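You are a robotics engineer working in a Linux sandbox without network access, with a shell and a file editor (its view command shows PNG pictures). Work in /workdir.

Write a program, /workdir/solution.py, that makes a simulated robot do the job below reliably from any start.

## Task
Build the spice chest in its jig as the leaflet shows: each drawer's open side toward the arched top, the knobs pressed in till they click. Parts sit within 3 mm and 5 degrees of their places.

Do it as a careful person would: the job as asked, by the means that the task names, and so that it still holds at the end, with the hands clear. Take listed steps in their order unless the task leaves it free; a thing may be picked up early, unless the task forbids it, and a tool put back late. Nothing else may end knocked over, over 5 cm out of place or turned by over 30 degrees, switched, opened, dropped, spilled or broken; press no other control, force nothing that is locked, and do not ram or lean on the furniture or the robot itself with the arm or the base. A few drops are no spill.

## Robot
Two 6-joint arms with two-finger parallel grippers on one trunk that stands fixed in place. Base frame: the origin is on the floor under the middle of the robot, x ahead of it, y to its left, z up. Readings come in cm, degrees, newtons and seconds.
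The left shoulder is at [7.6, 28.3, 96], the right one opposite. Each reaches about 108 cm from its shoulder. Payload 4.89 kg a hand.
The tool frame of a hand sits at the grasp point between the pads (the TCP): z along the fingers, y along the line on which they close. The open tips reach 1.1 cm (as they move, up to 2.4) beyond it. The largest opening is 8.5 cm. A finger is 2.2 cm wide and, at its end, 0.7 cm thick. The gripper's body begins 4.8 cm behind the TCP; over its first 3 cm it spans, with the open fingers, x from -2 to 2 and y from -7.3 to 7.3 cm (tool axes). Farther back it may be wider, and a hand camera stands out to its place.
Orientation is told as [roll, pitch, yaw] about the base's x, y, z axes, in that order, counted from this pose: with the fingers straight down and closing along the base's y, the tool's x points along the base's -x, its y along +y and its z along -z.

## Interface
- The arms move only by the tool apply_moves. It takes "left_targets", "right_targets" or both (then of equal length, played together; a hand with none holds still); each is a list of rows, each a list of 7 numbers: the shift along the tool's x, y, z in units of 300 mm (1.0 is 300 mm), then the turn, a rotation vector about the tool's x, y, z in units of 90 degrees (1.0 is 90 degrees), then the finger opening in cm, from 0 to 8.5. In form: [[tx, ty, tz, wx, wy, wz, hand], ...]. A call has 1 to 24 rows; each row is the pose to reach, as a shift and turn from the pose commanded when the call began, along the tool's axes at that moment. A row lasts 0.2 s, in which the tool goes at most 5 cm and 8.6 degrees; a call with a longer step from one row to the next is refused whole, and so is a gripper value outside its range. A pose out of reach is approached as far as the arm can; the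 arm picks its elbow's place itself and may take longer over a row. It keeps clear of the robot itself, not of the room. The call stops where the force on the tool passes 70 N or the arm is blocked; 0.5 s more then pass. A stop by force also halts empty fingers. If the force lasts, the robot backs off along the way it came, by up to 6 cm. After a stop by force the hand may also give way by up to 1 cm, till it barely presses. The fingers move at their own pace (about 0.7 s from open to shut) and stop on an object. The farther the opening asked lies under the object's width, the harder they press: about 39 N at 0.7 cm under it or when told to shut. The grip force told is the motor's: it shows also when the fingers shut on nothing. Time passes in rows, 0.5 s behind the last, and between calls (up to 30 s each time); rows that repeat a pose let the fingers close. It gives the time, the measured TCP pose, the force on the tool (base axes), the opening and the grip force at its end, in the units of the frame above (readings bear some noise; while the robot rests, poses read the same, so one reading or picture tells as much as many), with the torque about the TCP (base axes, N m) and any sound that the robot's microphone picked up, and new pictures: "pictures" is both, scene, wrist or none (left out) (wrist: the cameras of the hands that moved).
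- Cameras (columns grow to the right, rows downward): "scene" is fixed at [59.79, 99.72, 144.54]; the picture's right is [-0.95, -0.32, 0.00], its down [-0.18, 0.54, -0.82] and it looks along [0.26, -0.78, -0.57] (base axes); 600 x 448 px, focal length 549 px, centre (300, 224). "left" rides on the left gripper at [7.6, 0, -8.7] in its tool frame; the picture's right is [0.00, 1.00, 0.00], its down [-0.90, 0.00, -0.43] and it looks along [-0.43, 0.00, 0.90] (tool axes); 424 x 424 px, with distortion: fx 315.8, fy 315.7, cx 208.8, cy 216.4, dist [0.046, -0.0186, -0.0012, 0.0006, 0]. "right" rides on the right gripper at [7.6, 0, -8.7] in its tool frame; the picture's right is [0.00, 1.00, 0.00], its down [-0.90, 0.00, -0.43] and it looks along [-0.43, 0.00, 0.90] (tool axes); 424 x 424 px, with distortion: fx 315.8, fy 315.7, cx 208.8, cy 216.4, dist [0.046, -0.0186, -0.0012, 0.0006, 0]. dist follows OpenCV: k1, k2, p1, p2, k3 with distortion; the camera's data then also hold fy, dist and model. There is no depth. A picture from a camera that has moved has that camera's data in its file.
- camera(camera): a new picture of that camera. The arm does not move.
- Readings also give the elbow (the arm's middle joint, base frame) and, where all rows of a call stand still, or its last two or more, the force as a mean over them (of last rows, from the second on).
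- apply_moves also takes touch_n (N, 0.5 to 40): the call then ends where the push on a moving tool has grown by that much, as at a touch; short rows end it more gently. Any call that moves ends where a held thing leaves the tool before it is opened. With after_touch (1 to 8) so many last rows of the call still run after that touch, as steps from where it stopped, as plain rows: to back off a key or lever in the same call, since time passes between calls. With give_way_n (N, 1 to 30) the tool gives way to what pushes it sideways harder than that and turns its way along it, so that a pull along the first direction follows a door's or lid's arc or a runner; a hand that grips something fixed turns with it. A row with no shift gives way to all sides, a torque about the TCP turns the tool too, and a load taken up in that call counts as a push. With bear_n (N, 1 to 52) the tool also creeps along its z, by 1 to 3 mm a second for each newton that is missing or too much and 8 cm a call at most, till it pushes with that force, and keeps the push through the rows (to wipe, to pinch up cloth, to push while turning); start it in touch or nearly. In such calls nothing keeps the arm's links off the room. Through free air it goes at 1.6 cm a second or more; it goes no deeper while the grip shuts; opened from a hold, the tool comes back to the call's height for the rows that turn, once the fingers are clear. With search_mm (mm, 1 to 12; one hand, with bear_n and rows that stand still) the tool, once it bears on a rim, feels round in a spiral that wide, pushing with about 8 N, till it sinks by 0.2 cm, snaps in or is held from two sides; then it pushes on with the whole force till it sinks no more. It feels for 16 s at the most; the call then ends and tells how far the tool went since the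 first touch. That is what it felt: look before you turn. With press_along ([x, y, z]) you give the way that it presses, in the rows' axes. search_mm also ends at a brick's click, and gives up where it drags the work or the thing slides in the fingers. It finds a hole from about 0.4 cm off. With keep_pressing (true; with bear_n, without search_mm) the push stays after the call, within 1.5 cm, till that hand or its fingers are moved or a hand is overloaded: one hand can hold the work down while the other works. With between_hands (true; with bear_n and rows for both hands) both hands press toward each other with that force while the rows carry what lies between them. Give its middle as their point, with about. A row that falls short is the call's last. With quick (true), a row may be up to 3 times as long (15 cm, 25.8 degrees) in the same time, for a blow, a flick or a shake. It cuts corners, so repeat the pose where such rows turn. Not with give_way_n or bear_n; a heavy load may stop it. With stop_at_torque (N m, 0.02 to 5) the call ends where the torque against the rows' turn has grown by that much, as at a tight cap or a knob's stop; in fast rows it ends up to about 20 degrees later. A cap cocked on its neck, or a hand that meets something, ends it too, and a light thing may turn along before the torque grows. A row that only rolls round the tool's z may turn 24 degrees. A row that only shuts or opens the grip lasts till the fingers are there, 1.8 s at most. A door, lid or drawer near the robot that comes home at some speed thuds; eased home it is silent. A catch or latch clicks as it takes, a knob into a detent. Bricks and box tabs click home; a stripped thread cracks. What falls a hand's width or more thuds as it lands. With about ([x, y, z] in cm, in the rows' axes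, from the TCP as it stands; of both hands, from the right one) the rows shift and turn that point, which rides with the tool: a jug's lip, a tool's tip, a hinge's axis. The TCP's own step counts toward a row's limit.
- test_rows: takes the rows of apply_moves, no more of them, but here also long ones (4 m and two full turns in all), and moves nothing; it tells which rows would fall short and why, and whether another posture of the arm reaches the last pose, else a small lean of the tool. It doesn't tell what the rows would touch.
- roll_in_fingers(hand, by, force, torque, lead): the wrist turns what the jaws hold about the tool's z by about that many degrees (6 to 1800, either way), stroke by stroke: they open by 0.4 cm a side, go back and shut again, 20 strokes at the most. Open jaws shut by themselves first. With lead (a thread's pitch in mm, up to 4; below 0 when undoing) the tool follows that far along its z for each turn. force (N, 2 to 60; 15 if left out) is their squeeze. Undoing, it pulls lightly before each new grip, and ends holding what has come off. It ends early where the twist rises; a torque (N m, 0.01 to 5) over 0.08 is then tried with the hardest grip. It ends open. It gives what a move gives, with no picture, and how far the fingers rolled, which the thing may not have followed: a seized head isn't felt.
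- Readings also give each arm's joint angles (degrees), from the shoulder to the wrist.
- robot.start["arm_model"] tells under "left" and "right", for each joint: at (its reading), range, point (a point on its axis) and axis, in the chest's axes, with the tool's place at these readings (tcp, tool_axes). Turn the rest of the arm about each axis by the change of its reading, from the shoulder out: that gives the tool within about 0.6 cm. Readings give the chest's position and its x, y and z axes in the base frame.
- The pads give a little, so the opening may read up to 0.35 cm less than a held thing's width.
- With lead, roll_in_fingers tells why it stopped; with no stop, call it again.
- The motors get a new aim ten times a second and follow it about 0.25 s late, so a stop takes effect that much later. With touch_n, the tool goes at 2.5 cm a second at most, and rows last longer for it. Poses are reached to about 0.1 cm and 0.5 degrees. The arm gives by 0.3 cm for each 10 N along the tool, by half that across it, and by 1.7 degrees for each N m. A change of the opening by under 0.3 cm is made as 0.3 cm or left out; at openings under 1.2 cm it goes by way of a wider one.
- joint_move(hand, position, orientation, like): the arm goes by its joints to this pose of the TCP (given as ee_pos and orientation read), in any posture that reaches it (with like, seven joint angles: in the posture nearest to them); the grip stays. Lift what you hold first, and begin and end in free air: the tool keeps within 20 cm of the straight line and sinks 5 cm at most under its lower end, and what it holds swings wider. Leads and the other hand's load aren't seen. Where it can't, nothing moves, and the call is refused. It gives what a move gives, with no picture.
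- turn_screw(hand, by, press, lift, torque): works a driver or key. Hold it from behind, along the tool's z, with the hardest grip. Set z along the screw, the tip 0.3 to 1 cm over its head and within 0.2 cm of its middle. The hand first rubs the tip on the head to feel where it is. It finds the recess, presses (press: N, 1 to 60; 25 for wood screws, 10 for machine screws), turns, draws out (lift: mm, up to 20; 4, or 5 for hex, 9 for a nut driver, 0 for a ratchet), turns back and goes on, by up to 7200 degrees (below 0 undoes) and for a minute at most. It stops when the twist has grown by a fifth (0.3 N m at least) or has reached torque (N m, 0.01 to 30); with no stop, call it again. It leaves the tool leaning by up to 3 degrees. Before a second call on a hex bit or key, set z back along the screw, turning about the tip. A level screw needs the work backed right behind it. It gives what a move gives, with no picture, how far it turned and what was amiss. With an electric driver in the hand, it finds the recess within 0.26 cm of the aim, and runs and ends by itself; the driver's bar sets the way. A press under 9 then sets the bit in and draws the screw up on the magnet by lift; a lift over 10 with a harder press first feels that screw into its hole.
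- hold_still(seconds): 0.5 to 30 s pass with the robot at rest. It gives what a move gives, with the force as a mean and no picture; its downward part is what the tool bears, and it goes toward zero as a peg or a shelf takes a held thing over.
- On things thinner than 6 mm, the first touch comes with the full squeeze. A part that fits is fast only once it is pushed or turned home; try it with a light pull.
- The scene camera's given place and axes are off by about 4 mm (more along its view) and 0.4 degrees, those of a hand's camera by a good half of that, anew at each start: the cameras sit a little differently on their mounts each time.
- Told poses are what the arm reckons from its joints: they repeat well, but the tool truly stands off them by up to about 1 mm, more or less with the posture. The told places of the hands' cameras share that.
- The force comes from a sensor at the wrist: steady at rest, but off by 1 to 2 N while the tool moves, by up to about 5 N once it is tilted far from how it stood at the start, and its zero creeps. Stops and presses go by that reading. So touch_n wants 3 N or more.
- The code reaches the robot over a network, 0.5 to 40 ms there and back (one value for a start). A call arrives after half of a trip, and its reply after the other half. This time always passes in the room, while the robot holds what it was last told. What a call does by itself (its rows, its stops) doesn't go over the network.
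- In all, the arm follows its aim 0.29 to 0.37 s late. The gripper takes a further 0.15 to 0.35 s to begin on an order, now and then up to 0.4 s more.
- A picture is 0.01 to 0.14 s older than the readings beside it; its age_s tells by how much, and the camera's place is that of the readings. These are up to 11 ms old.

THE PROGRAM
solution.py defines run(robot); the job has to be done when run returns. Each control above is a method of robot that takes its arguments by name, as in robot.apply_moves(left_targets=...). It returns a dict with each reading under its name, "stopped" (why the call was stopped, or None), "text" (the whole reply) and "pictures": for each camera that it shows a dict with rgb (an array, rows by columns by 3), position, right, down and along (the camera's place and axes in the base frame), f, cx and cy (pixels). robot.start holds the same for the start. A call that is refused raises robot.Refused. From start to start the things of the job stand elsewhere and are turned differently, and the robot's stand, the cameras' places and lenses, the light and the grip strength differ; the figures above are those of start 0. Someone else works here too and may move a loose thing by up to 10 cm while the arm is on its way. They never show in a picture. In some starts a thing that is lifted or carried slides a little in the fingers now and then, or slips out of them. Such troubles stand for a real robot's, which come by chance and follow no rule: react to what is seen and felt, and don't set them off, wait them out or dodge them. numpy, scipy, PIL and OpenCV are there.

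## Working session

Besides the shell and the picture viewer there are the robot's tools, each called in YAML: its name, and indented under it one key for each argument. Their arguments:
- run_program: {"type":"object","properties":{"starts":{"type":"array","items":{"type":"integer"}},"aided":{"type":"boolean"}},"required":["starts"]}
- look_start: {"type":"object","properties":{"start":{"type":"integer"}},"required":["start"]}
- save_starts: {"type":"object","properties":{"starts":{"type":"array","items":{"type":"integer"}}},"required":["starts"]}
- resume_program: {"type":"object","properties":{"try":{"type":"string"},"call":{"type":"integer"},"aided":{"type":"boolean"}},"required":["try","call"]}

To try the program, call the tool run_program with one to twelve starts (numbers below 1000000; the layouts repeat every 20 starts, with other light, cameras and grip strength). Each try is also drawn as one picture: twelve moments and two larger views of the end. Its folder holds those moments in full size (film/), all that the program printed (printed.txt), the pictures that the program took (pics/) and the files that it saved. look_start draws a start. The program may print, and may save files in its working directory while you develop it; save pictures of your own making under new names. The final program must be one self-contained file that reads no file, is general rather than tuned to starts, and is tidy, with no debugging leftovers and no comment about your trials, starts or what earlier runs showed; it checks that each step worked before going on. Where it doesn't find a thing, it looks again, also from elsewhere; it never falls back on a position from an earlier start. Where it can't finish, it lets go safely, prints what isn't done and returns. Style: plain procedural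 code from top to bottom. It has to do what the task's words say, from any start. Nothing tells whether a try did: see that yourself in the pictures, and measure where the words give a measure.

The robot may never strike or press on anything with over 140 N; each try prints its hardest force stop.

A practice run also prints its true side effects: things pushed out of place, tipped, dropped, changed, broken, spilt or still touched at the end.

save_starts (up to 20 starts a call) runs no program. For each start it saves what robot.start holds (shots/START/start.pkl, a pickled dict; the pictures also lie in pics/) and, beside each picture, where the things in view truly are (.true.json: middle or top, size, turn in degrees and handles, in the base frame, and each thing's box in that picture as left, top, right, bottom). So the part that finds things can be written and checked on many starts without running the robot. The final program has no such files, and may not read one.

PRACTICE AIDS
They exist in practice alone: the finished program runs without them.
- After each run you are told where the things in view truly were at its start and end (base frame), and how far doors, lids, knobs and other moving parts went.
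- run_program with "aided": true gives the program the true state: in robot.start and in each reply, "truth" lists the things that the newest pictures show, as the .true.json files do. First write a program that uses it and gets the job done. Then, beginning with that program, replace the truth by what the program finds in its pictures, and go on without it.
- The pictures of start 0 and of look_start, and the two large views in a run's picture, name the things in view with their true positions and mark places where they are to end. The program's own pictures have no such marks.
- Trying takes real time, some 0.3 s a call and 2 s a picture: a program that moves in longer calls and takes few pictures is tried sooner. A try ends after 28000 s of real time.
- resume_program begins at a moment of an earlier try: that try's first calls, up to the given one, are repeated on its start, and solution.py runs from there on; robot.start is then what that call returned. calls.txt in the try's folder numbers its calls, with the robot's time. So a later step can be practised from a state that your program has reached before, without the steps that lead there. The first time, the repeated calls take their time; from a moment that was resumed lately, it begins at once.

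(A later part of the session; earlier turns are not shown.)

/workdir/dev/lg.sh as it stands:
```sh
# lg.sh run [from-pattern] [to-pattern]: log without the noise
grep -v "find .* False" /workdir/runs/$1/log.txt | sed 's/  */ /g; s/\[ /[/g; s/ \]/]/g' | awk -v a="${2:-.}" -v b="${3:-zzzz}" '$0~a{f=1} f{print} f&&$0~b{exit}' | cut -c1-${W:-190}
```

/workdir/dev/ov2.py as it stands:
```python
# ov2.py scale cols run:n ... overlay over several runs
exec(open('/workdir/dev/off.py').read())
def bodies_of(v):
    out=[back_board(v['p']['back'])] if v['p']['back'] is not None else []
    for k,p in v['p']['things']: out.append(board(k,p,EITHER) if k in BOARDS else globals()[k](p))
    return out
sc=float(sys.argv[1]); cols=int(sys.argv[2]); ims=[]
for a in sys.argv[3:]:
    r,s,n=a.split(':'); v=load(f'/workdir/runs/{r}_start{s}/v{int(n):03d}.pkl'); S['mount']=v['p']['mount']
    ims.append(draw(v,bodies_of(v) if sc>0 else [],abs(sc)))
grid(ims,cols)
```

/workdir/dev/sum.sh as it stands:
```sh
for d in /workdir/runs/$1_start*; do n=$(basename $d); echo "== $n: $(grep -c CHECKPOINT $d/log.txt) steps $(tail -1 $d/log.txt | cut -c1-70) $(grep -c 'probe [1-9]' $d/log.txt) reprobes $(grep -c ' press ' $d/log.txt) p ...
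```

run_program:
  starts: [200,201,202,203,204,205,206,207,208,209,210,211]

```text
start 200: the program ran to its end; ended at 327 s after 138 calls; force stops 0; side effects: none; picture: runs/032_start200/film.png
truly, at the start (base frame, cm): divider middle [76.2, 45.2, 78.4], turned -69.0 degrees; side board middle [79.8, 46.6, 78.7], turned -69.0 degrees; divider middle [83.4, 48.0, 78.4], turned 111.0 degrees; side board middle [87.1, 49.4, 78.7], turned 111.0 degrees; end board middle [90.7, 50.8, 78.4], turned -69.0 degrees; notched shelf board middle [94.4, 52.3, 78.4], turned -69.0 degrees; end board middle [98.0, 53.7, 78.4], turned 111.0 degrees; spice drawer middle [69.7, 2.1, 77.6], turned -48.0 degrees; spice drawer middle [81.7, -9.2, 77.6], turned 122.0 degrees; spice drawer middle [94.8, -32.5, 77.6], turned 13.0 degrees; spice drawer middle [91.3, -8.3, 77.6], turned -106.0 degrees; spice drawer middle [92.3, -18.0, 77.6], turned -168.0 degrees; spice drawer middle [81.7, -24.4, 77.6], turned 4.0 degrees; turned knob middle [98.1, -7.4, 75.0], turned 179.0 degrees; turned knob middle [63.6, 18.9, 75.0], turned 148.0 degrees; turned knob middle [104.3, -7.6, 75.0], turned 173.0 degrees
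truly, at the end (base frame, cm): divider middle [76.2, 45.2, 78.4], turned -69.0 degrees; side board middle [85.0, 4.3, 79.5], turned 0.0 degrees; divider middle [83.5, 48.0, 78.4], turned 111.0 degrees; side board middle [85.1, 27.7, 79.5], turned 180.0 degrees; end board middle [90.7, 50.9, 76.7], turned -69.0 degrees; notched shelf board middle [94.7, 52.4, 78.4], turned -69.0 degrees; end board middle [90.9, 16.0, 79.9], turned 90.0 degrees; spice drawer middle [69.7, 2.1, 77.6], turned -48.0 degrees; spice drawer middle [81.7, -9.2, 77.6], turned 122.0 degrees; spice drawer middle [94.8, -32.5, 77.6], turned 13.0 degrees; spice drawer middle [91.3, -8.3, 77.6], turned -106.0 degrees; spice drawer middle [92.3, -18.0, 77.6], turned -168.0 degrees; spice drawer middle [81.7, -24.4, 77.6], turned 4.0 degrees; turned knob middle [98.1, -7.4, 75.0], turned 179.0 degrees; turned knob middle [104.3, -7.6, 75.0], turned 173.0 degrees; turned knob middle [75.9, -18.8, 74.8], turned -85.0 degrees
The spice chest is not finished: the end cannot be taken as it lies.
Not in place: 1 of 2 (end).
Not in place: 1 of 1 (shelf).
Not in place: 2 of 2 (divider).
Not in place: 6 of 6 (drawer).
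Not in place: 6 of 6 (knob).

start 201: the program ran to its end; ended at 1342 s after 610 calls; force stops 0; side effects: none; picture: runs/032_start201/film.png
truly, at the start (base frame, cm): divider middle [76.4, 34.7, 78.4], turned -74.0 degrees; side board middle [80.2, 35.8, 78.7], turned -74.0 degrees; divider middle [83.9, 36.9, 78.4], turned 106.0 degrees; side board middle [87.7, 38.0, 78.7], turned 106.0 degrees; end board middle [91.4, 39.1, 78.4], turned -74.0 degrees; notched shelf board middle [95.2, 40.2, 78.4], turned -74.0 degrees; end board middle [98.9, 41.3, 78.4], turned 106.0 degrees; spice drawer middle [79.6, -12.5, 77.6], turned -178.0 degrees; spice drawer middle [92.0, -14.9, 77.6], turned -163.0 degrees; spice drawer middle [107.3, -43.5, 77.6], turned -180.0 degrees; spice drawer middle [101.4, -26.1, 77.6], turned 177.0 degrees; spice drawer middle [70.5, -40.1, 77.6], turned -158.0 degrees; spice drawer middle [81.2, -47.3, 77.6], turned -173.0 degrees; turned knob middle [90.2, -26.8, 75.0], turned -62.0 degrees; turned knob middle [92.2, -22.9, 75.0], turned -2.0 degrees; turned knob middle [87.7, -37.2, 75.0], turned -95.0 degrees
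truly, at the end (base frame, cm): divider middle [85.0, 2.0, 79.9], turned 0.0 degrees; side board middle [85.0, -5.8, 79.5], turned 0.0 degrees; divider middle [85.0, 9.7, 79.9], turned -180.0 degrees; side board middle [85.0, 17.5, 79.5], turned -180.0 degrees; end board middle [79.2, 5.9, 79.9], turned -90.0 degrees; notched shelf board middle [85.0, 5.9, 79.9], turned -90.0 degrees; end board middle [90.8, 5.9, 79.9], turned 90.0 degrees; spice drawer middle [87.9, 13.6, 79.9], turned -90.0 degrees; spice drawer middle [82.2, -1.8, 79.9], turned -90.0 degrees; spice drawer middle [87.9, 5.8, 79.9], turned -90.0 degrees; spice drawer middle [82.2, 13.5, 79.9], turned -90.0 degrees; spice drawer middle [87.9, -1.8, 79.9], turned -90.0 degrees; spice drawer middle [82.2, 5.8, 79.9], turned -90.0 degrees; turned knob middle [87.9, 13.6, 84.2], turned -171.0 degrees; turned knob middle [87.9, -1.8, 84.2], turned -104.0 degrees; turned knob middle [87.9, 5.8, 84.2], turned -148.0 degrees
The spice chest is built.

start 202: the program ran to its end; ended at 1326 s after 596 calls; force stops 0; side effects: none; picture: runs/032_start202/film.png
truly, at the start (base frame, cm): divider middle [71.1, 31.5, 78.4], turned -63.0 degrees; side board middle [74.6, 33.3, 78.7], turned -63.0 degrees; divider middle [78.0, 35.1, 78.4], turned 117.0 degrees; side board middle [81.5, 36.8, 78.7], turned 117.0 degrees; end board middle [85.0, 38.6, 78.4], turned -63.0 degrees; notched shelf board middle [88.4, 40.4, 78.4], turned -63.0 degrees; end board middle [91.9, 42.2, 78.4], turned 117.0 degrees; spice drawer middle [79.8, -48.6, 77.6], turned 35.0 degrees; spice drawer middle [110.0, -33.1, 77.6], turned -138.0 degrees; spice drawer middle [84.1, -38.0, 77.6], turned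 -57.0 degrees; spice drawer middle [67.4, -6.2, 77.6], turned 46.0 degrees; spice drawer middle [84.4, -24.6, 77.6], turned -93.0 degrees; spice drawer middle [94.5, -51.1, 77.6], turned -95.0 degrees; turned knob middle [98.8, -29.0, 75.0], turned 29.0 degrees; turned knob middle [87.8, -48.6, 75.0], turned -177.0 degrees; turned knob middle [70.4, -18.2, 75.0], turned 109.0 degrees
truly, at the end (base frame, cm): divider middle [85.0, -2.9, 79.9], turned 0.0 degrees; side board middle [85.0, -10.6, 79.5], turned 0.0 degrees; divider middle [85.0, 4.9, 79.9], turned 180.0 degrees; side board middle [85.0, 12.7, 79.5], turned -180.0 degrees; end board middle [79.2, 1.0, 79.9], turned -90.0 degrees; notched shelf board middle [85.0, 1.0, 79.9], turned -90.0 degrees; end board middle [90.8, 1.0, 79.9], turned 90.0 degrees; spice drawer middle [82.2, -6.7, 79.9], turned -90.0 degrees; spice drawer middle [87.9, 8.7, 79.9], turned -90.0 degrees; spice drawer middle [87.9, -6.7, 79.9], turned -90.0 degrees; spice drawer middle [82.2, 8.7, 79.9], turned -90.0 degrees; spice drawer middle [82.1, 1.1, 79.9], turned -90.0 degrees; spice drawer middle [87.9, 1.0, 79.9], turned -90.0 degrees; turned knob middle [82.2, -6.7, 84.2], turned -77.0 degrees; turned knob middle [87.9, 8.7, 84.2], turned -140.0 degrees; turned knob middle [82.1, 1.1, 84.2], turned -164.0 degrees
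The spice chest is built.

start 203: the program ran to its end; ended at 1555 s after 680 calls; force stops 0; side effects: none; picture: runs/032_start203/film.png
truly, at the start (base frame, cm): divider middle [71.1, 26.8, 78.4], turned -74.0 degrees; side board middle [74.8, 27.8, 78.7], turned -74.0 degrees; divider middle [78.6, 28.9, 78.4], turned 106.0 degrees; side board middle [82.3, 30.0, 78.7], turned 106.0 degrees; end board middle [86.1, 31.1, 78.4], turned -74.0 degrees; notched shelf board middle [89.8, 32.2, 78.4], turned -74.0 degrees; end board middle [93.6, 33.3, 78.4], turned 106.0 degrees; spice drawer middle [68.0, -42.8, 77.6], turned 46.0 degrees; spice drawer middle [89.4, -20.0, 77.6], turned 82.0 degrees; spice drawer middle [69.6, -8.8, 77.6], turned 19.0 degrees; spice drawer middle [89.7, -48.3, 77.6], turned 86.0 degrees; spice drawer middle [108.7, -25.9, 77.6], turned -122.0 degrees; spice drawer middle [81.9, -47.3, 77.6], turned 85.0 degrees; turned knob middle [92.8, -37.9, 75.0], turned 140.0 degrees; turned knob middle [62.3, -23.7, 75.6], turned 35.0 degrees; turned knob middle [89.5, -32.5, 75.0], turned 149.0 degrees
truly, at the end (base frame, cm): divider middle [85.0, 4.8, 79.9], turned 0.0 degrees; side board middle [85.0, -10.6, 79.5], turned 0.0 degrees; divider middle [85.0, -2.9, 79.9], turned 180.0 degrees; side board middle [85.1, 12.7, 79.5], turned 180.0 degrees; end board middle [79.2, 1.0, 79.9], turned -90.0 degrees; notched shelf board middle [85.0, 1.0, 79.9], turned -90.0 degrees; end board middle [90.8, 1.0, 79.9], turned 90.0 degrees; spice drawer middle [87.9, -6.7, 79.9], turned -90.0 degrees; spice drawer middle [82.1, -6.7, 79.9], turned -90.0 degrees; spice drawer middle [87.9, 1.0, 79.9], turned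 -90.0 degrees; spice drawer middle [82.2, 1.0, 79.9], turned -90.0 degrees; spice drawer middle [87.9, 8.7, 79.9], turned -90.0 degrees; spice drawer middle [82.3, 8.7, 79.9], turned -90.0 degrees; turned knob middle [87.9, 1.0, 84.2], turned -162.0 degrees; turned knob middle [82.1, -6.7, 84.2], turned 49.0 degrees; turned knob middle [87.9, -6.7, 84.2], turned -177.0 degrees
The spice chest is built.

start 204: the program ran to its end; ended at 1444 s after 650 calls; force stops 0; side effects: none; picture: runs/032_start204/film.png
truly, at the start (base frame, cm): divider middle [73.7, 38.9, 78.4], turned -95.0 degrees; side board middle [77.6, 38.6, 78.7], turned -95.0 degrees; divider middle [81.5, 38.2, 78.4], turned 85.0 degrees; side board middle [85.4, 37.9, 78.7], turned 85.0 degrees; end board middle [89.3, 37.5, 78.4], turned -95.0 degrees; notched shelf board middle [93.2, 37.2, 78.4], turned -95.0 degrees; end board middle [97.1, 36.8, 78.4], turned 85.0 degrees; spice drawer middle [85.6, -19.2, 77.6], turned 122.0 degrees; spice drawer middle [107.5, -33.0, 77.6], turned -119.0 degrees; spice drawer middle [89.3, -29.1, 77.6], turned -140.0 degrees; spice drawer middle [98.9, -22.0, 77.6], turned 177.0 degrees; spice drawer middle [74.6, -38.2, 77.6], turned -142.0 degrees; spice drawer middle [95.0, -42.2, 77.6], turned 55.0 degrees; turned knob middle [96.9, -14.6, 75.0], turned 156.0 degrees; turned knob middle [85.8, -12.1, 74.8], turned 26.0 degrees; turned knob middle [79.8, -15.1, 74.8], turned -26.0 degrees
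truly, at the end (base frame, cm): divider middle [85.1, 9.8, 79.9], turned 180.0 degrees; side board middle [85.1, 17.7, 79.5], turned -180.0 degrees; divider middle [85.1, 2.1, 79.9], turned 0.0 degrees; side board middle [85.1, -5.7, 79.5], turned 0.0 degrees; end board middle [79.3, 6.0, 79.9], turned -90.0 degrees; notched shelf board middle [85.1, 6.0, 79.9], turned -90.0 degrees; end board middle [90.9, 6.0, 79.9], turned 90.0 degrees; spice drawer middle [82.2, 5.9, 79.9], turned -90.0 degrees; spice drawer middle [87.9, 13.6, 79.9], turned -90.0 degrees; spice drawer middle [88.0, 5.9, 79.9], turned -90.0 degrees; spice drawer middle [82.2, 13.7, 79.9], turned -90.0 degrees; spice drawer middle [88.0, -1.7, 79.9], turned -90.0 degrees; spice drawer middle [82.3, -1.7, 79.9], turned -90.0 degrees; turned knob middle [88.0, 5.9, 84.2], turned -118.0 degrees; turned knob middle [87.9, 13.6, 84.2], turned 13.0 degrees; turned knob middle [82.3, -1.7, 84.2], turned -88.0 degrees
The spice chest is built.

start 205: the program ran to its end; ended at 1342 s after 607 calls; force stops 0; side effects: none; picture: runs/032_start205/film.png
truly, at the start (base frame, cm): divider middle [70.5, 38.7, 78.4], turned -72.0 degrees; side board middle [74.2, 39.9, 78.7], turned -72.0 degrees; divider middle [77.9, 41.1, 78.4], turned 108.0 degrees; side board middle [81.6, 42.3, 78.7], turned 108.0 degrees; end board middle [85.3, 43.6, 78.4], turned -72.0 degrees; notched shelf board middle [89.0, 44.8, 78.4], turned -72.0 degrees; end board middle [92.7, 46.0, 78.4], turned 108.0 degrees; spice drawer middle [91.8, -17.3, 77.6], turned -112.0 degrees; spice drawer middle [86.4, -27.2, 77.6], turned 112.0 degrees; spice drawer middle [87.2, -37.0, 77.6], turned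 -63.0 degrees; spice drawer middle [100.8, -9.1, 77.6], turned 89.0 degrees; spice drawer middle [97.6, -30.2, 77.6], turned -92.0 degrees; spice drawer middle [101.3, -42.9, 77.6], turned -170.0 degrees; turned knob middle [76.7, -42.4, 75.0], turned -27.0 degrees; turned knob middle [70.7, -15.1, 75.0], turned -139.0 degrees; turned knob middle [62.1, -9.0, 75.6], turned -11.0 degrees
truly, at the end (base frame, cm): divider middle [85.0, 2.1, 79.9], turned 0.0 degrees; side board middle [85.0, -5.7, 79.5], turned 0.0 degrees; divider middle [85.0, 9.8, 79.9], turned 180.0 degrees; side board middle [85.0, 17.6, 79.5], turned 180.0 degrees; end board middle [79.2, 6.0, 79.9], turned -90.0 degrees; notched shelf board middle [85.0, 5.9, 79.9], turned -90.0 degrees; end board middle [90.8, 5.9, 79.9], turned 90.0 degrees; spice drawer middle [87.8, -1.7, 79.9], turned -90.0 degrees; spice drawer middle [82.2, -1.7, 79.9], turned -90.0 degrees; spice drawer middle [82.2, 6.0, 79.9], turned -90.0 degrees; spice drawer middle [87.9, 13.6, 79.9], turned -90.0 degrees; spice drawer middle [87.8, 5.9, 79.9], turned -90.0 degrees; spice drawer middle [82.1, 13.6, 79.9], turned -90.0 degrees; turned knob middle [82.2, -1.7, 84.2], turned -77.0 degrees; turned knob middle [87.9, 13.6, 84.2], turned -140.0 degrees; turned knob middle [82.2, 6.0, 84.2], turned 15.0 degrees
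The spice chest is built.

start 206: the program ran to its end; ended at 1498 s after 657 calls; force stops 0; side effects: none; picture: runs/032_start206/film.png
truly, at the start (base frame, cm): divider middle [70.6, 43.1, 78.4], turned -94.0 degrees; side board middle [74.5, 42.8, 78.7], turned -94.0 degrees; divider middle [78.4, 42.5, 78.4], turned 86.0 degrees; side board middle [82.3, 42.2, 78.7], turned 86.0 degrees; end board middle [86.2, 41.9, 78.4], turned -94.0 degrees; notched shelf board middle [90.1, 41.6, 78.4], turned -94.0 degrees; end board middle [94.0, 41.3, 78.4], turned 86.0 degrees; spice drawer middle [70.3, -5.3, 77.6], turned -22.0 degrees; spice drawer middle [80.6, -46.0, 77.6], turned 64.0 degrees; spice drawer middle [85.0, -19.0, 77.6], turned -179.0 degrees; spice drawer middle [97.4, -22.3, 77.6], turned -86.0 degrees; spice drawer middle [71.5, -41.1, 77.6], turned 94.0 degrees; spice drawer middle [103.0, -34.6, 77.6], turned 50.0 degrees; turned knob middle [73.9, -32.3, 75.0], turned -14.0 degrees; turned knob middle [87.4, -11.6, 74.8], turned -98.0 degrees; turned knob middle [66.5, -31.7, 75.0], turned 85.0 degrees
truly, at the end (base frame, cm): divider middle [85.0, 2.2, 79.9], turned 180.0 degrees; side board middle [85.0, 17.7, 79.5], turned -180.0 degrees; divider middle [85.0, 9.8, 79.9], turned 0.0 degrees; side board middle [85.0, -5.7, 79.5], turned 0.0 degrees; end board middle [79.2, 6.0, 79.9], turned -90.0 degrees; notched shelf board middle [85.0, 6.0, 79.9], turned -90.0 degrees; end board middle [90.8, 6.0, 79.9], turned 90.0 degrees; spice drawer middle [82.2, 13.6, 79.9], turned -90.0 degrees; spice drawer middle [82.2, 6.0, 79.9], turned -90.0 degrees; spice drawer middle [87.8, -1.7, 79.9], turned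 -90.0 degrees; spice drawer middle [87.9, 6.0, 79.9], turned -90.0 degrees; spice drawer middle [82.1, -1.6, 79.9], turned -90.0 degrees; spice drawer middle [87.8, 13.7, 79.9], turned -90.0 degrees; turned knob middle [82.2, 13.6, 84.2], turned 64.0 degrees; turned knob middle [87.8, 13.7, 84.2], turned 53.0 degrees; turned knob middle [87.8, -1.7, 84.2], turned -163.0 degrees
The spice chest is built.

start 207: the program ran to its end; ended at 1507 s after 672 calls; force stops 0; side effects: none; picture: runs/032_start207/film.png
truly, at the start (base frame, cm): divider middle [75.9, 37.5, 78.4], turned -95.0 degrees; side board middle [79.8, 37.2, 78.7], turned -95.0 degrees; divider middle [83.7, 36.8, 78.4], turned 85.0 degrees; side board middle [87.6, 36.5, 78.7], turned 85.0 degrees; end board middle [91.5, 36.2, 78.4], turned -95.0 degrees; notched shelf board middle [95.4, 35.9, 78.4], turned -95.0 degrees; end board middle [99.3, 35.6, 78.4], turned 85.0 degrees; spice drawer middle [79.4, -12.9, 77.6], turned 178.0 degrees; spice drawer middle [78.1, -44.9, 77.6], turned 31.0 degrees; spice drawer middle [88.4, -25.3, 77.6], turned 52.0 degrees; spice drawer middle [96.8, -14.0, 77.6], turned -59.0 degrees; spice drawer middle [88.1, -34.8, 77.6], turned 154.0 degrees; spice drawer middle [106.8, -32.3, 77.6], turned -19.0 degrees; turned knob middle [66.3, -36.8, 75.0], turned 57.0 degrees; turned knob middle [68.2, -28.6, 75.0], turned 71.0 degrees; turned knob middle [62.4, -30.7, 75.0], turned 61.0 degrees
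truly, at the end (base frame, cm): divider middle [85.0, 9.7, 79.9], turned 180.0 degrees; side board middle [85.0, 17.6, 79.5], turned -180.0 degrees; divider middle [85.0, 2.1, 79.9], turned 0.0 degrees; side board middle [85.0, -5.7, 79.5], turned 0.0 degrees; end board middle [79.2, 5.9, 79.9], turned -90.0 degrees; notched shelf board middle [85.0, 5.9, 79.9], turned -90.0 degrees; end board middle [90.8, 5.9, 79.9], turned 90.0 degrees; spice drawer middle [87.8, 13.5, 79.9], turned -90.0 degrees; spice drawer middle [82.1, -1.8, 79.9], turned -90.0 degrees; spice drawer middle [87.8, -1.8, 79.9], turned -90.0 degrees; spice drawer middle [87.9, 5.9, 79.9], turned -90.0 degrees; spice drawer middle [82.1, 5.9, 79.9], turned -90.0 degrees; spice drawer middle [82.1, 13.6, 79.9], turned -90.0 degrees; turned knob middle [87.8, -1.8, 84.2], turned -163.0 degrees; turned knob middle [87.8, 13.5, 84.2], turned 10.0 degrees; turned knob middle [87.9, 5.9, 84.2], turned -166.0 degrees
The spice chest is built.

start 208: the program ran to its end; ended at 1313 s after 582 calls; force stops 0; side effects: none; picture: runs/032_start208/film.png
truly, at the start (base frame, cm): divider middle [66.2, 37.4, 78.4], turned -67.0 degrees; side board middle [69.8, 38.9, 78.7], turned -67.0 degrees; divider middle [73.4, 40.4, 78.4], turned 113.0 degrees; side board middle [77.0, 41.9, 78.7], turned 113.0 degrees; end board middle [80.6, 43.5, 78.4], turned -67.0 degrees; notched shelf board middle [84.2, 45.0, 78.4], turned -67.0 degrees; end board middle [87.8, 46.5, 78.4], turned 113.0 degrees; spice drawer middle [79.5, -9.0, 77.6], turned 112.0 degrees; spice drawer middle [75.1, -41.4, 77.6], turned -41.0 degrees; spice drawer middle [96.6, -38.6, 77.6], turned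 22.0 degrees; spice drawer middle [92.1, -17.3, 77.6], turned -160.0 degrees; spice drawer middle [104.7, -18.6, 77.6], turned 13.0 degrees; spice drawer middle [101.7, -28.7, 77.6], turned -130.0 degrees; turned knob middle [62.2, 8.5, 75.0], turned -116.0 degrees; turned knob middle [72.0, -18.5, 74.8], turned 69.0 degrees; turned knob middle [84.8, -39.3, 75.0], turned 127.0 degrees
truly, at the end (base frame, cm): divider middle [85.0, 14.8, 79.9], turned 0.0 degrees; side board middle [85.1, -0.7, 79.5], turned 0.0 degrees; divider middle [85.0, 7.1, 79.9], turned 180.0 degrees; side board middle [85.0, 22.6, 79.5], turned -180.0 degrees; end board middle [79.2, 11.0, 79.9], turned -90.0 degrees; notched shelf board middle [85.0, 11.0, 79.9], turned -90.0 degrees; end board middle [90.8, 11.0, 79.9], turned 90.0 degrees; spice drawer middle [82.2, 18.7, 79.9], turned -90.0 degrees; spice drawer middle [82.1, 11.0, 79.9], turned -90.0 degrees; spice drawer middle [87.9, 11.0, 79.9], turned -89.0 degrees; spice drawer middle [82.2, 3.3, 79.9], turned -90.0 degrees; spice drawer middle [87.9, 18.6, 79.9], turned -90.0 degrees; spice drawer middle [87.9, 3.2, 79.9], turned -90.0 degrees; turned knob middle [87.9, 18.6, 84.2], turned 162.0 degrees; turned knob middle [82.2, 18.7, 84.2], turned 171.0 degrees; turned knob middle [87.9, 11.0, 84.2], turned -147.0 degrees
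The spice chest is built.

start 209: the program ran to its end; ended at 1350 s after 620 calls; force stops 0; side effects: none; picture: runs/032_start209/film.png
truly, at the start (base frame, cm): divider middle [65.9, 43.9, 78.4], turned -102.0 degrees; side board middle [69.7, 43.0, 78.7], turned -102.0 degrees; divider middle [73.5, 42.2, 78.4], turned 78.0 degrees; side board middle [77.3, 41.3, 78.7], turned 78.0 degrees; end board middle [81.1, 40.5, 78.4], turned -102.0 degrees; notched shelf board middle [84.9, 39.7, 78.4], turned -102.0 degrees; end board middle [88.7, 38.8, 78.4], turned 78.0 degrees; spice drawer middle [65.1, -5.2, 77.6], turned 179.0 degrees; spice drawer middle [105.6, -42.1, 77.6], turned 165.0 degrees; spice drawer middle [92.2, -25.9, 77.6], turned -175.0 degrees; spice drawer middle [103.0, -26.6, 77.6], turned -73.0 degrees; spice drawer middle [76.9, -39.3, 77.6], turned -28.0 degrees; spice drawer middle [88.9, -43.7, 77.6], turned -147.0 degrees; turned knob middle [75.4, -26.2, 75.0], turned -27.0 degrees; turned knob middle [100.8, -17.5, 75.0], turned 142.0 degrees; turned knob middle [70.9, 6.3, 74.8], turned -29.0 degrees
truly, at the end (base frame, cm): divider middle [85.0, 9.7, 79.9], turned -180.0 degrees; side board middle [85.0, 17.6, 79.5], turned -180.0 degrees; divider middle [85.0, 2.0, 79.9], turned 0.0 degrees; side board middle [85.0, -5.7, 79.5], turned 0.0 degrees; end board middle [79.1, 5.9, 79.9], turned -90.0 degrees; notched shelf board middle [85.0, 5.9, 79.9], turned -90.0 degrees; end board middle [90.8, 5.9, 79.9], turned 90.0 degrees; spice drawer middle [87.9, 13.7, 79.9], turned -90.0 degrees; spice drawer middle [82.1, 13.5, 79.9], turned -90.0 degrees; spice drawer middle [82.2, -1.8,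 79.9], turned -90.0 degrees; spice drawer middle [87.8, 5.9, 79.9], turned -90.0 degrees; spice drawer middle [82.2, 5.8, 79.9], turned -90.0 degrees; spice drawer middle [87.9, -1.8, 79.9], turned -90.0 degrees; turned knob middle [87.9, 13.7, 84.2], turned 77.0 degrees; turned knob middle [87.9, -1.8, 84.2], turned -172.0 degrees; turned knob middle [82.2, 5.8, 84.2], turned 49.0 degrees
The spice chest is built.

start 210: the program ran to its end; ended at 1357 s after 609 calls; force stops 0; side effects: none; picture: runs/032_start210/film.png
truly, at the start (base frame, cm): divider middle [76.1, 49.7, 78.4], turned -79.0 degrees; side board middle [79.9, 50.5, 78.7], turned -79.0 degrees; divider middle [83.7, 51.2, 78.4], turned 101.0 degrees; side board middle [87.6, 51.9, 78.7], turned 101.0 degrees; end board middle [91.4, 52.7, 78.4], turned -79.0 degrees; notched shelf board middle [95.2, 53.4, 78.4], turned -79.0 degrees; end board middle [99.1, 54.2, 78.4], turned 101.0 degrees; spice drawer middle [69.3, -1.1, 77.6], turned -20.0 degrees; spice drawer middle [74.3, -27.4, 77.6], turned -133.0 degrees; spice drawer middle [81.4, -38.3, 77.6], turned -126.0 degrees; spice drawer middle [89.8, -9.5, 77.6], turned 154.0 degrees; spice drawer middle [87.7, -19.8, 77.6], turned -38.0 degrees; spice drawer middle [103.0, -21.0, 77.6], turned -56.0 degrees; turned knob middle [82.3, -9.2, 75.0], turned -174.0 degrees; turned knob middle [62.2, 12.4, 75.0], turned -161.0 degrees; turned knob middle [99.1, -30.0, 75.0], turned 1.0 degrees
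truly, at the end (base frame, cm): divider middle [85.0, 19.8, 79.9], turned 0.0 degrees; side board middle [85.0, 4.3, 79.5], turned 0.0 degrees; divider middle [85.0, 12.1, 79.9], turned 180.0 degrees; side board middle [85.0, 27.6, 79.5], turned -180.0 degrees; end board middle [79.2, 16.0, 79.9], turned -90.0 degrees; notched shelf board middle [85.1, 16.0, 79.9], turned -90.0 degrees; end board middle [90.9, 16.0, 79.9], turned 90.0 degrees; spice drawer middle [87.9, 23.6, 79.9], turned -90.0 degrees; spice drawer middle [87.9, 15.9, 79.9], turned -90.0 degrees; spice drawer middle [82.3, 8.3, 79.9], turned -90.0 degrees; spice drawer middle [82.3, 23.7, 79.9], turned -90.0 degrees; spice drawer middle [87.9, 8.2, 79.9], turned -90.0 degrees; spice drawer middle [82.2, 16.0, 79.9], turned -90.0 degrees; turned knob middle [87.9, 8.2, 84.2], turned 175.0 degrees; turned knob middle [82.2, 16.0, 84.2], turned 163.0 degrees; turned knob middle [82.3, 8.3, 84.2], turned -89.0 degrees
The spice chest is built.

start 211: the program ran to its end; ended at 1453 s after 644 calls; force stops 0; side effects: none; picture: runs/032_start211/film.png
truly, at the start (base frame, cm): divider middle [66.7, 17.6, 78.4], turned -62.0 degrees; side board middle [70.1, 19.5, 78.7], turned -62.0 degrees; divider middle [73.6, 21.3, 78.4], turned 118.0 degrees; side board middle [77.0, 23.1, 78.7], turned 118.0 degrees; end board middle [80.5, 24.9, 78.4], turned -62.0 degrees; notched shelf board middle [83.9, 26.8, 78.4], turned -62.0 degrees; end board middle [87.4, 28.6, 78.4], turned 118.0 degrees; spice drawer middle [96.1, -56.4, 77.6], turned -64.0 degrees; spice drawer middle [99.4, -36.0, 77.6], turned -95.0 degrees; spice drawer middle [83.0, -48.4, 77.6], turned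 -166.0 degrees; spice drawer middle [67.5, -3.9, 77.6], turned 39.0 degrees; spice drawer middle [87.2, -37.9, 77.6], turned -174.0 degrees; spice drawer middle [97.2, -46.9, 77.6], turned 84.0 degrees; turned knob middle [66.3, -26.1, 75.0], turned 126.0 degrees; turned knob middle [88.3, -22.6, 75.0], turned -34.0 degrees; turned knob middle [69.9, -46.1, 75.0], turned 165.0 degrees
truly, at the end (base frame, cm): divider middle [85.1, -0.2, 79.9], turned 0.0 degrees; side board middle [85.0, -15.7, 79.5], turned 0.0 degrees; divider middle [85.0, -7.9, 79.9], turned 180.0 degrees; side board middle [85.0, 7.6, 79.5], turned -180.0 degrees; end board middle [79.2, -4.1, 79.9], turned -90.0 degrees; notched shelf board middle [85.0, -4.1, 79.9], turned -90.0 degrees; end board middle [90.8, -4.1, 79.9], turned 90.0 degrees; spice drawer middle [87.9, -4.1, 79.9], turned -90.0 degrees; spice drawer middle [87.9, 3.6, 79.9], turned -90.0 degrees; spice drawer middle [87.9, -11.7, 79.9], turned -90.0 degrees; spice drawer middle [82.2, -11.8, 79.9], turned -90.0 degrees; spice drawer middle [82.2, 3.6, 79.9], turned -90.0 degrees; spice drawer middle [82.1, -4.0, 79.9], turned -90.0 degrees; turned knob middle [87.9, -11.7, 84.2], turned -164.0 degrees; turned knob middle [87.9, 3.6, 84.2], turned -179.0 degrees; turned knob middle [82.2, 3.6, 84.2], turned -151.0 degrees
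The spice chest is built.
```

```bash
cd /workdir/dev; sh sum.sh 032 6; W=170 sh lg.sh 032_start200 "CHECKPOINT" | tail -60
```

```text
== 032_start200: 4 steps 327s p50 GAVE UP the end cannot be taken as it lies 3 reprobes 0 presses 0 rough 0 via
270s p47 EVENT None 
270s p47 TROUBLE a part slipped out of the fingers 
291s p50 seek end True 3
291s p50 TROUBLE the end cannot be taken as it lies
291s p50 TROUBLE the end cannot be taken as it lies
291s p50 TROUBLE the end cannot be taken as it lies
== 032_start201: 20 steps 1342s p207 DONE 0 reprobes 6 presses 2 rough 0 via
408s p70 TROUBLE the divider has turned in the fingers
785s p135 seek drawer True 3
1177s p187 seek knob True 3
== 032_start202: 20 steps 1326s p203 DONE 0 reprobes 6 presses 0 rough 2 via
1167s p186 TROUBLE the knob was not made out where it lay
1194s p189 seek knob True 3
== 032_start203: 20 steps 1555s p225 DONE 0 reprobes 6 presses 2 rough 2 via
527s p88 EVENT None 
527s p88 TROUBLE a part slipped out of the fingers 
548s p91 seek drawer True 3
846s p136 seek drawer True 3
1314s p199 TROUBLE the knob was not made out where it lay
1341s p202 seek knob True 3
== 032_start204: 20 steps 1444s p216 DONE 0 reprobes 6 presses 1 rough 2 via
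494s p88 EVENT None 
494s p88 TROUBLE a part slipped out of the fingers 
516s p91 seek drawer True 3
902s p154 EVENT None 
902s p154 TROUBLE a part slipped out of the fingers 
919s p157 seek knob True 3
== 032_start205: 20 steps 1342s p203 DONE 0 reprobes 6 presses 1 rough 2 via
1201s p189 seek knob True 3
== 032_start206: 20 steps 1498s p217 DONE 1 reprobes 6 presses 3 rough 2 via
1074s p170 EVENT None 
1074s p170 TROUBLE a part slipped out of the fingers 
1093s p173 seek knob True 3
1147s p179 seek knob True 3
1281s p194 seek knob True 3
== 032_start207: 20 steps 1507s p229 DONE 0 reprobes 6 presses 3 rough 1 via
559s p98 EVENT None 
559s p98 TROUBLE a part slipped out of the fingers 
583s p101 seek drawer True 3
1094s p172 TROUBLE the knob was not made out where it lay
1149s p182 seek knob True 6
1308s p203 TROUBLE the knob is not where it was
== 032_start208: 20 steps 1313s p196 DONE 0 reprobes 6 presses 0 rough 2 via
== 032_start209: 20 steps 1350s p211 DONE 2 reprobes 6 presses 2 rough 1 via
1122s p185 seek knob True 3
1249s p200 seek knob True 3
== 032_start210: 20 steps 1357s p201 DONE 0 reprobes 6 presses 0 rough 3 via
== 032_start211: 20 steps 1453s p218 DONE 0 reprobes 6 presses 2 rough 0 via
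1026s p168 TROUBLE the knob has turned in the fingers
1045s p170 TROUBLE the knob in the fingers was not made out
1065s p174 TROUBLE the knob in the fingers was not made out
1111s p177 seek knob True 3
1239s p192 seek knob True 3
1354s p207 seek knob True 3
131s p24 aim off [0.01 -0.08 -0.04] [0.3 0.14 -0.1] seat [0. 11.65 7.2]
134s p24 probe 1 None [0.35 0.37 0.48] 0.05 [0.01 0.01 0.02] [0.3 0.14 -0.1]
136s p24 down False [0.02 0.02 0.02] [-0.21 0.42 0.45] [-0.02 0.01 0.03]
140s p26 PLACED side [0. 11.65] 0.84 481.00 [0. 0.04 -0.01] [-0.13 0.01 -0.1]
140s p26 CHECKPOINT 1
140s p26 grasp side tilt 0 offset 0 depth 1.50 flip 0 lean 0
145s p27 before pick side left 0.97 137.00 [-0. -0.09 0.02] [0.05 -0. -0.05]
151s p27 gripped 0.99 [-0.51 0.03 0.18] [0.05 -0.03 -0.02] [-0.04 -0.02 0.04]
156s p27 lifted None 0.99 [-0.41 0.07 -1.06]
173s p29 held 0.82 271.00 [0.09 0.05 -0.03] [-0.04 0.01 0.] 0.82 0.82 ()
176s p31 held 0.86 276.00 [-0.01 -0.02 0.05] [-0.15 0.18 0.41] 0.83 0.83 (0.70)
176s p31 aim off [0.03 -0.02 0.] [-0.15 0.19 0.5] seat [0. -11.65 7.2]
180s p31 probe 0 None [-2.32 0.55 4.64] -0.06 [0.03 -0.04 -0.01] [-0.05 0.19 0.1]
183s p33 held 0.91 294.00 [0.02 0.08 -0.05] [-0.18 -0.24 0.01] 0.90 0.90 (0.60)
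183s p33 aim off [0.04 0.06 -0.11] [-0.18 -0.04 -0.4] seat [0. -11.65 7.2]
187s p33 probe 1 None [0.14 0.05 0.22] -0.00 [0.1 0.05 -0.01] [-0.08 -0.04 0.1]
189s p33 down False [0.07 0.04 -0.] [-0.09 -0.1 0.39] [-0.01 0.03 -0.01]
192s p35 PLACED side [0. -11.65] 0.90 346.00 [0.08 0.05 -0.05] [-0.09 0.03 0.02]
192s p35 CHECKPOINT 2
192s p35 grasp end tilt 16 offset 0 depth 1.00 flip 0 lean 0
198s p36 before pick end left 0.98 187.00 [-0.1 0.06 -0.02] [-0.13 0.27 -0.01]
204s p36 gripped 0.99 [0.6 0.65 0.23] [-0.03 0.1 -0.06] [-0.02 0.05 0.06]
210s p36 lifted None 0.99 [0.39 0.78 -1.38]
216s p38 held 0.85 384.00 [-0.15 -0.06 -0.02] [-0.12 -0.03 -0.12] 0.86 0.85 ()
219s p40 held 0.90 401.00 [0.01 0.02 0.] [-0.17 -0.02 -0.06] 0.91 0.91 (0.60)
219s p40 aim off [-0.05 -0.04 -0.03] [-0.26 -0.35 0.31] seat [5.79 0.02 7.2]
223s p40 probe 0 None [-0.87 0.28 3.66] 0.37 [0.05 -0.03 0.17] [0.03 0.85 0.12]
227s p42 held 0.85 399.00 [-0.01 0.01 0.01] [-0.16 0.07 -0.14] 0.86 0.86 (0.70)
227s p42 aim off [-0.03 -0.05 0.02] [0.05 0.12 -0.26] seat [5.79 0.02 7.2]
231s p42 probe 1 None [-0.22 0.23 -0.26] 0.13 [0.01 -0. -0.01] [0.05 0.12 -0.26]
232s p44 held 0.86 400.00 [-0. -0.01 -0.01] [-0.15 -0.02 -0.06] 0.88 0.88 (0.70)
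232s p44 inside False [-0. -0.01 -0.01] [0.05 0.1 -0.19] [-0.1 -0.16 0.16]
239s p44 down False [-0. 0. -0.02] [-0.88 -0.29 0.12] [0. -0.06 0.02]
243s p46 PLACED end [5.8 0.] 0.87 495.00 [0.01 0.02 -0.02] [-0.29 -0.02 -0.01]
243s p46 CHECKPOINT 3
243s p46 grasp end tilt 0 offset 0 depth 1.00 flip 0 lean 0
251s p47 before pick end left 0.96 205.00 [-0. -0.08 -0.01] [0.01 0.01 -0.02]
257s p47 gripped 0.99 [-0.33 0.38 0.19] [-0.03 0. -0.02] [-0.01 0.06 0.01]
262s p47 lifted None 0.99 [-0.1 0.47 -1.86]
270s p47 EVENT None stopped in row 6 (left hand): the held thing left the tool; the commanded pose is now the measured one [90.61 49.43 93.9] 0.00
270s p47 TROUBLE a part slipped out of the fingers stopped in row 6 (left hand): the held thing left the tool; the commanded pose is now the measured one
272s p47 LOST end 0.00 [90.63 49.43 93.95] [90.63 49.43 94.95]
291s p50 PLACED end [-5.8 0.] 0.43 14.00 [-0. 0.2 -0.06] [-0.03 -0.06 -0.25]
291s p50 fallen end 0.78 730.00 [90.79 51.01 76.78] [0.93 0.36 0.] -68.80
291s p50 seek end True 3
291s p50 TROUBLE the end cannot be taken as it lies None
291s p50 TROUBLE the end cannot be taken as it lies None
291s p50 TROUBLE the end cannot be taken as it lies None
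291s p50 TROUBLE the end cannot be taken as it lies None
291s p50 TROUBLE the end cannot be taken as it lies None
291s p50 TROUBLE the end cannot be taken as it lies None
291s p50 TROUBLE the end cannot be taken as it lies None
291s p50 TROUBLE the end cannot be taken as it lies None
291s p50 TROUBLE the end cannot be taken as it lies None
291s p50 TROUBLE the end cannot be taken as it lies None
291s p50 TROUBLE the end cannot be taken as it lies None
291s p50 TROUBLE the end cannot be taken as it lies None
291s p50 TROUBLE the end cannot be taken as it lies None
291s p50 TROUBLE the end cannot be taken as it lies None
327s p50 GAVE UP the end cannot be taken as it lies
```

View /workdir/runs/032_start200/film.png

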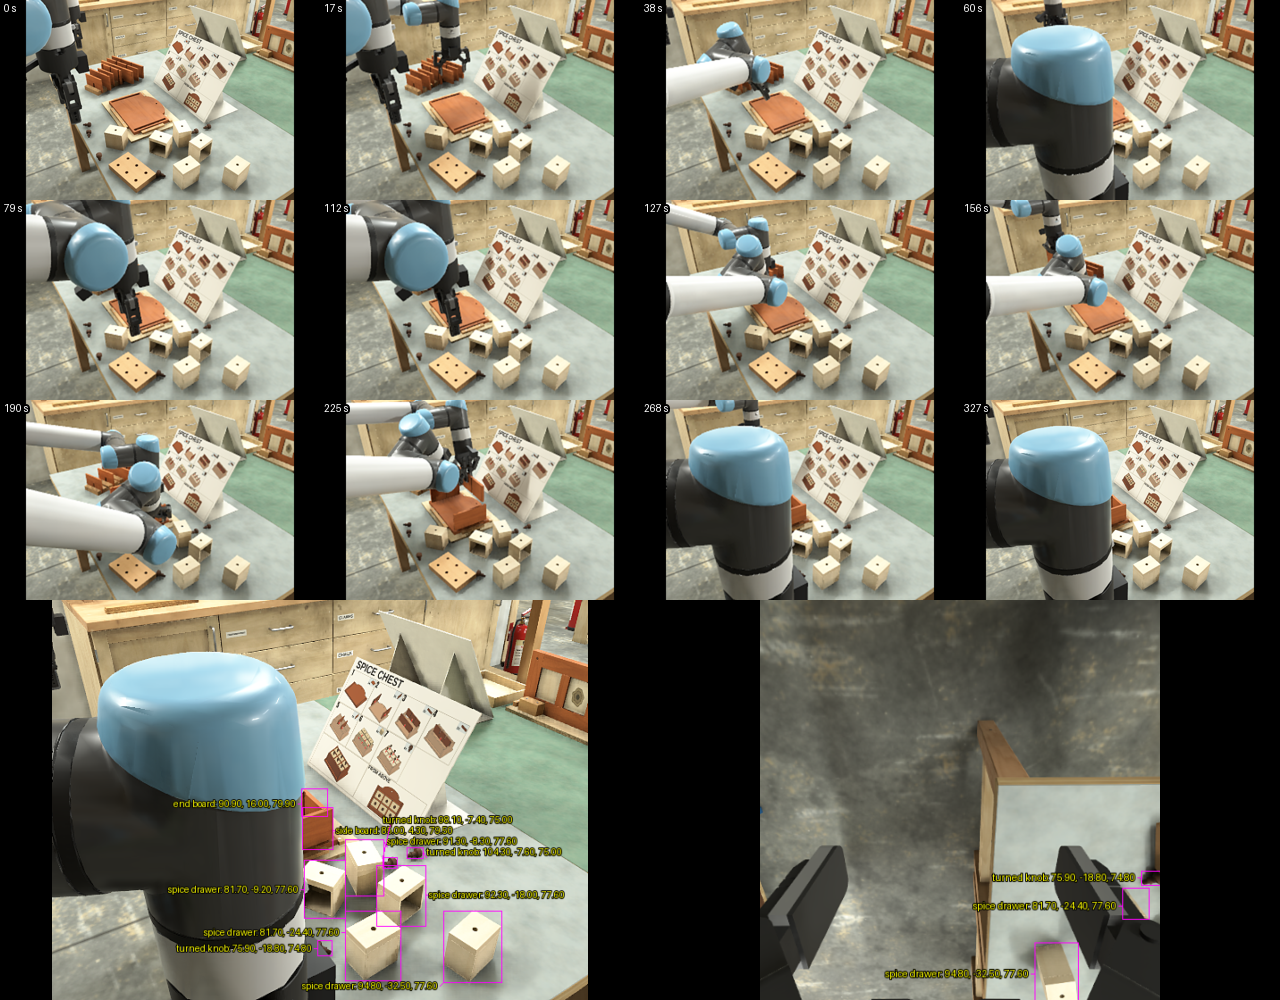

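```bash
cd /workdir/dev; python3 ov2.py 1.5 2 032:200:47 032:200:48 032:200:49 032:200:50; cat p6c_fallen.py
```

```text
# ---------------------------------------------------------------- finding fallen parts

def new_segments(view, kind):
    """Straight edges in the picture that border on this kind's colour and belong to nothing known, as pairs of pixels."""
    known = np.zeros(view["rgb"].shape[:2], np.uint8)
    for thing in (S["back"], *S["things"]):
        columns, rows = outline_of(view, thing, boxes_of(around(thing) if "hull" in thing else S["things"]))[1].round().astype(int).T
        known[rows, columns] = 1
    wanted = cv2.dilate(shows(view, kind).astype(np.uint8), np.ones((7, 7))) > cv2.dilate(known, np.ones((5, 5)))
    detector = cv2.createLineSegmentDetector(cv2.LSD_REFINE_STD, 0.8, 0.8, 1.0)
    found = [detector.detect(view["rgb"][..., colour].astype(np.uint8))[0] for colour in (0, 2)]
    ends = np.vstack([np.zeros((0, 4))] + [lines.reshape(-1, 4) for lines in found if lines is not None]).reshape(-1, 2, 2)
    along = np.linspace(ends[:, 0], ends[:, 1], 12, axis=1)
    return ends[(np.linalg.norm(ends[:, 0] - ends[:, 1], axis=1) > 16) & (sample(wanted.astype(np.float32), along).mean(1) > 0.5)]


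def new_lines(views, kind):
    """The lines in space on which such edges of several pictures agree, as pairs of ends, the best borne out first."""
    segments, lines = [new_segments(view, kind) for view in views], [np.zeros((0, 2, 3))]
    for (a, first), (b, second) in itertools.permutations([pair for pair in zip(views, segments) if len(pair[1])], 2):
        origin, ways, others = camera_pose(a)[:3, 3], rays(a, first).reshape(-1, 2, 3), rays(b, second).reshape(-1, 2, 3)
        planes = np.cross(others[:, 0], others[:, 1])
        depths = (planes @ (camera_pose(b)[:3, 3] - origin)) / (ways @ planes.T + 1e-9)
        lines.append((origin + ways[:, :, None] * depths[..., None]).transpose(0, 2, 1, 3).reshape(-1, 2, 3))
    lines = np.vstack(lines)
    lengths = np.linalg.norm(lines[:, 0] - lines[:, 1], axis=1)
    lines = lines[np.all(np.abs(lines[..., 2] - BENCH - 9.0) < 9.3, 1) & (lengths > 2.5) & (lengths < 24.0)]
    lines = lines[box_gaps(lines.mean(1), np.array([inverse(S["fixtures"]["leaflet"][0])]), np.array([S["fixtures"]["leaflet"][1]])) > 0]
    points, votes = np.linspace(lines[:, 0], lines[:, 1], 12, axis=1), np.zeros(len(lines))
    for view, ends in zip(views, segments):
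        drawn = cv2.polylines(np.zeros(view["rgb"].shape[:2], np.uint8), list((ends * 8).astype(np.int32)), False, 255, 2, cv2.LINE_AA, 3)
        votes += sample(drawn / np.float32(255), project(view, points)).mean(1)
    chosen = []
    for k in np.argsort(-(votes - 1.7) * np.sqrt(np.linalg.norm(lines[:, 0] - lines[:, 1], axis=1)))[:200]:
        if all(np.linalg.norm(np.cross(lines[k] - a, unit(b - a)), axis=1).max() > 0.6 for a, b in chosen):
            chosen.append(lines[k])
    return chosen[:10]


def frame(point, way):
    """A pose at the point with its x axis along the way."""
    pose = shift(*point)
    pose[:3, :3] = Rotation.align_vectors(way, X)[0].as_matrix()
    return pose


def in_any_light(kind, pose):
    """A part whose faces may be lit in any way."""
    part = make(kind, pose)
    part["edges"][:, 12:] = EITHER * 2
    return part


def gap_round(part, skip):
    """The part's least distance from anything else, below zero where it would stand in it."""
    backs, halves, _ = obstacles("left", [part, "unseen", *skip])
    middle, half = hull_of(part)
    return box_gaps(carry(middle, list(itertools.product(*[np.linspace(-h, h, 2 + int(h)) for h in half]))), backs, halves).min()


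def along_lines(views, body):
    """The likeliest poses of a plain box of the body's size that has one of its longer edges on a new line."""
    (middle, half), others = body["hull"], around(body)
    x, y, z = half
    edges = np.vstack([prism(np.array(oblong(-x, x, -y, y, 0))[:, :2], 2 * z, EITHER, 0.35), rim(oblong(-x, x, -y, y, -2 * z)[::-1], -Z, EITHER, EITHER, 0.35)])
    edges[:, 12:] = EITHER * 2
    plain, guesses = dict(body, edges=edges, boxes=[body["hull"]]), []
    for (a, b), axes in itertools.product(new_lines(views, body["kind"]), (np.eye(4), turn(Y, 90))):
        size = np.abs(axes[:3, :3] @ half)
        spare = size[0] - np.linalg.norm(a - b) / 2
        slide = unit(b - a) * (max(spare, 0.0) + 0.5)
        for way, roll in itertools.product((a - b, b - a), range(0, 360, 10)) if spare > -1.5 else ():
            poses = [frame((a + b) / 2, way) @ turn(X, roll + more) @ shift(0, *size[1:]) @ axes @ inverse(middle) for more in (0, 5)]
            if (poses[0] @ middle)[2, 3] - np.abs(poses[0][2, :3]) @ half > BENCH - 1.5:
                guesses.append((search(views, plain, others, poses, (slide,), 0.2).max(), plain["pose"]))
    return [pose for _, pose in sorted(guesses, key=lambda guess: -guess[0])[:24]]


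def find_fallen(views, kind, last):
    """Adds a board or a drawer that shows in any pose at all. Of turns that look alike, that nearest to its last pose is taken."""
    body = in_any_light(kind, last)
    middle, others, fits = body["hull"][0], around(body), []
    for pose, flip in itertools.product([last] + along_lines(views, body), (np.eye(4), turn(X, 180), turn(Y, 180), turn(Z, 180))):
        part = dict(body, pose=pose @ middle @ flip @ inverse(middle), spread=spread(1, 1, 1, 8, 8, 8), fallen=True)
        fit([dict(view) for view in views], [part], (4, 3, 2, 1.5), others, loose=0.2)
        if part["score"] > 0.62 and part["seen"] > 120 and gap_round(part, ("rack", "back")) > -0.6:
            fits.append(((part["score"] - 0.3 - apart(part["pose"], last)[1] / 3000) * np.sqrt(part["seen"]), part))
    if fits:
        part = max(fits, key=lambda entry: entry[0])[1]
        if kind in ("side", "end") and apart(part["pose"] @ middle @ turn(Y, 180), last)[1] < apart(part["pose"], last)[1]:
            part["pose"] = part["pose"] @ middle @ turn(Y, 180) @ inverse(middle)
        dbg("fallen", kind, part["score"], part["seen"], hull_of(part)[0][:3, 3], part["pose"][:3, 2], heading(part["pose"]))  #DBG
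        S["things"].append(part)
        if kind == "drawer":
            orient(views, part)
```

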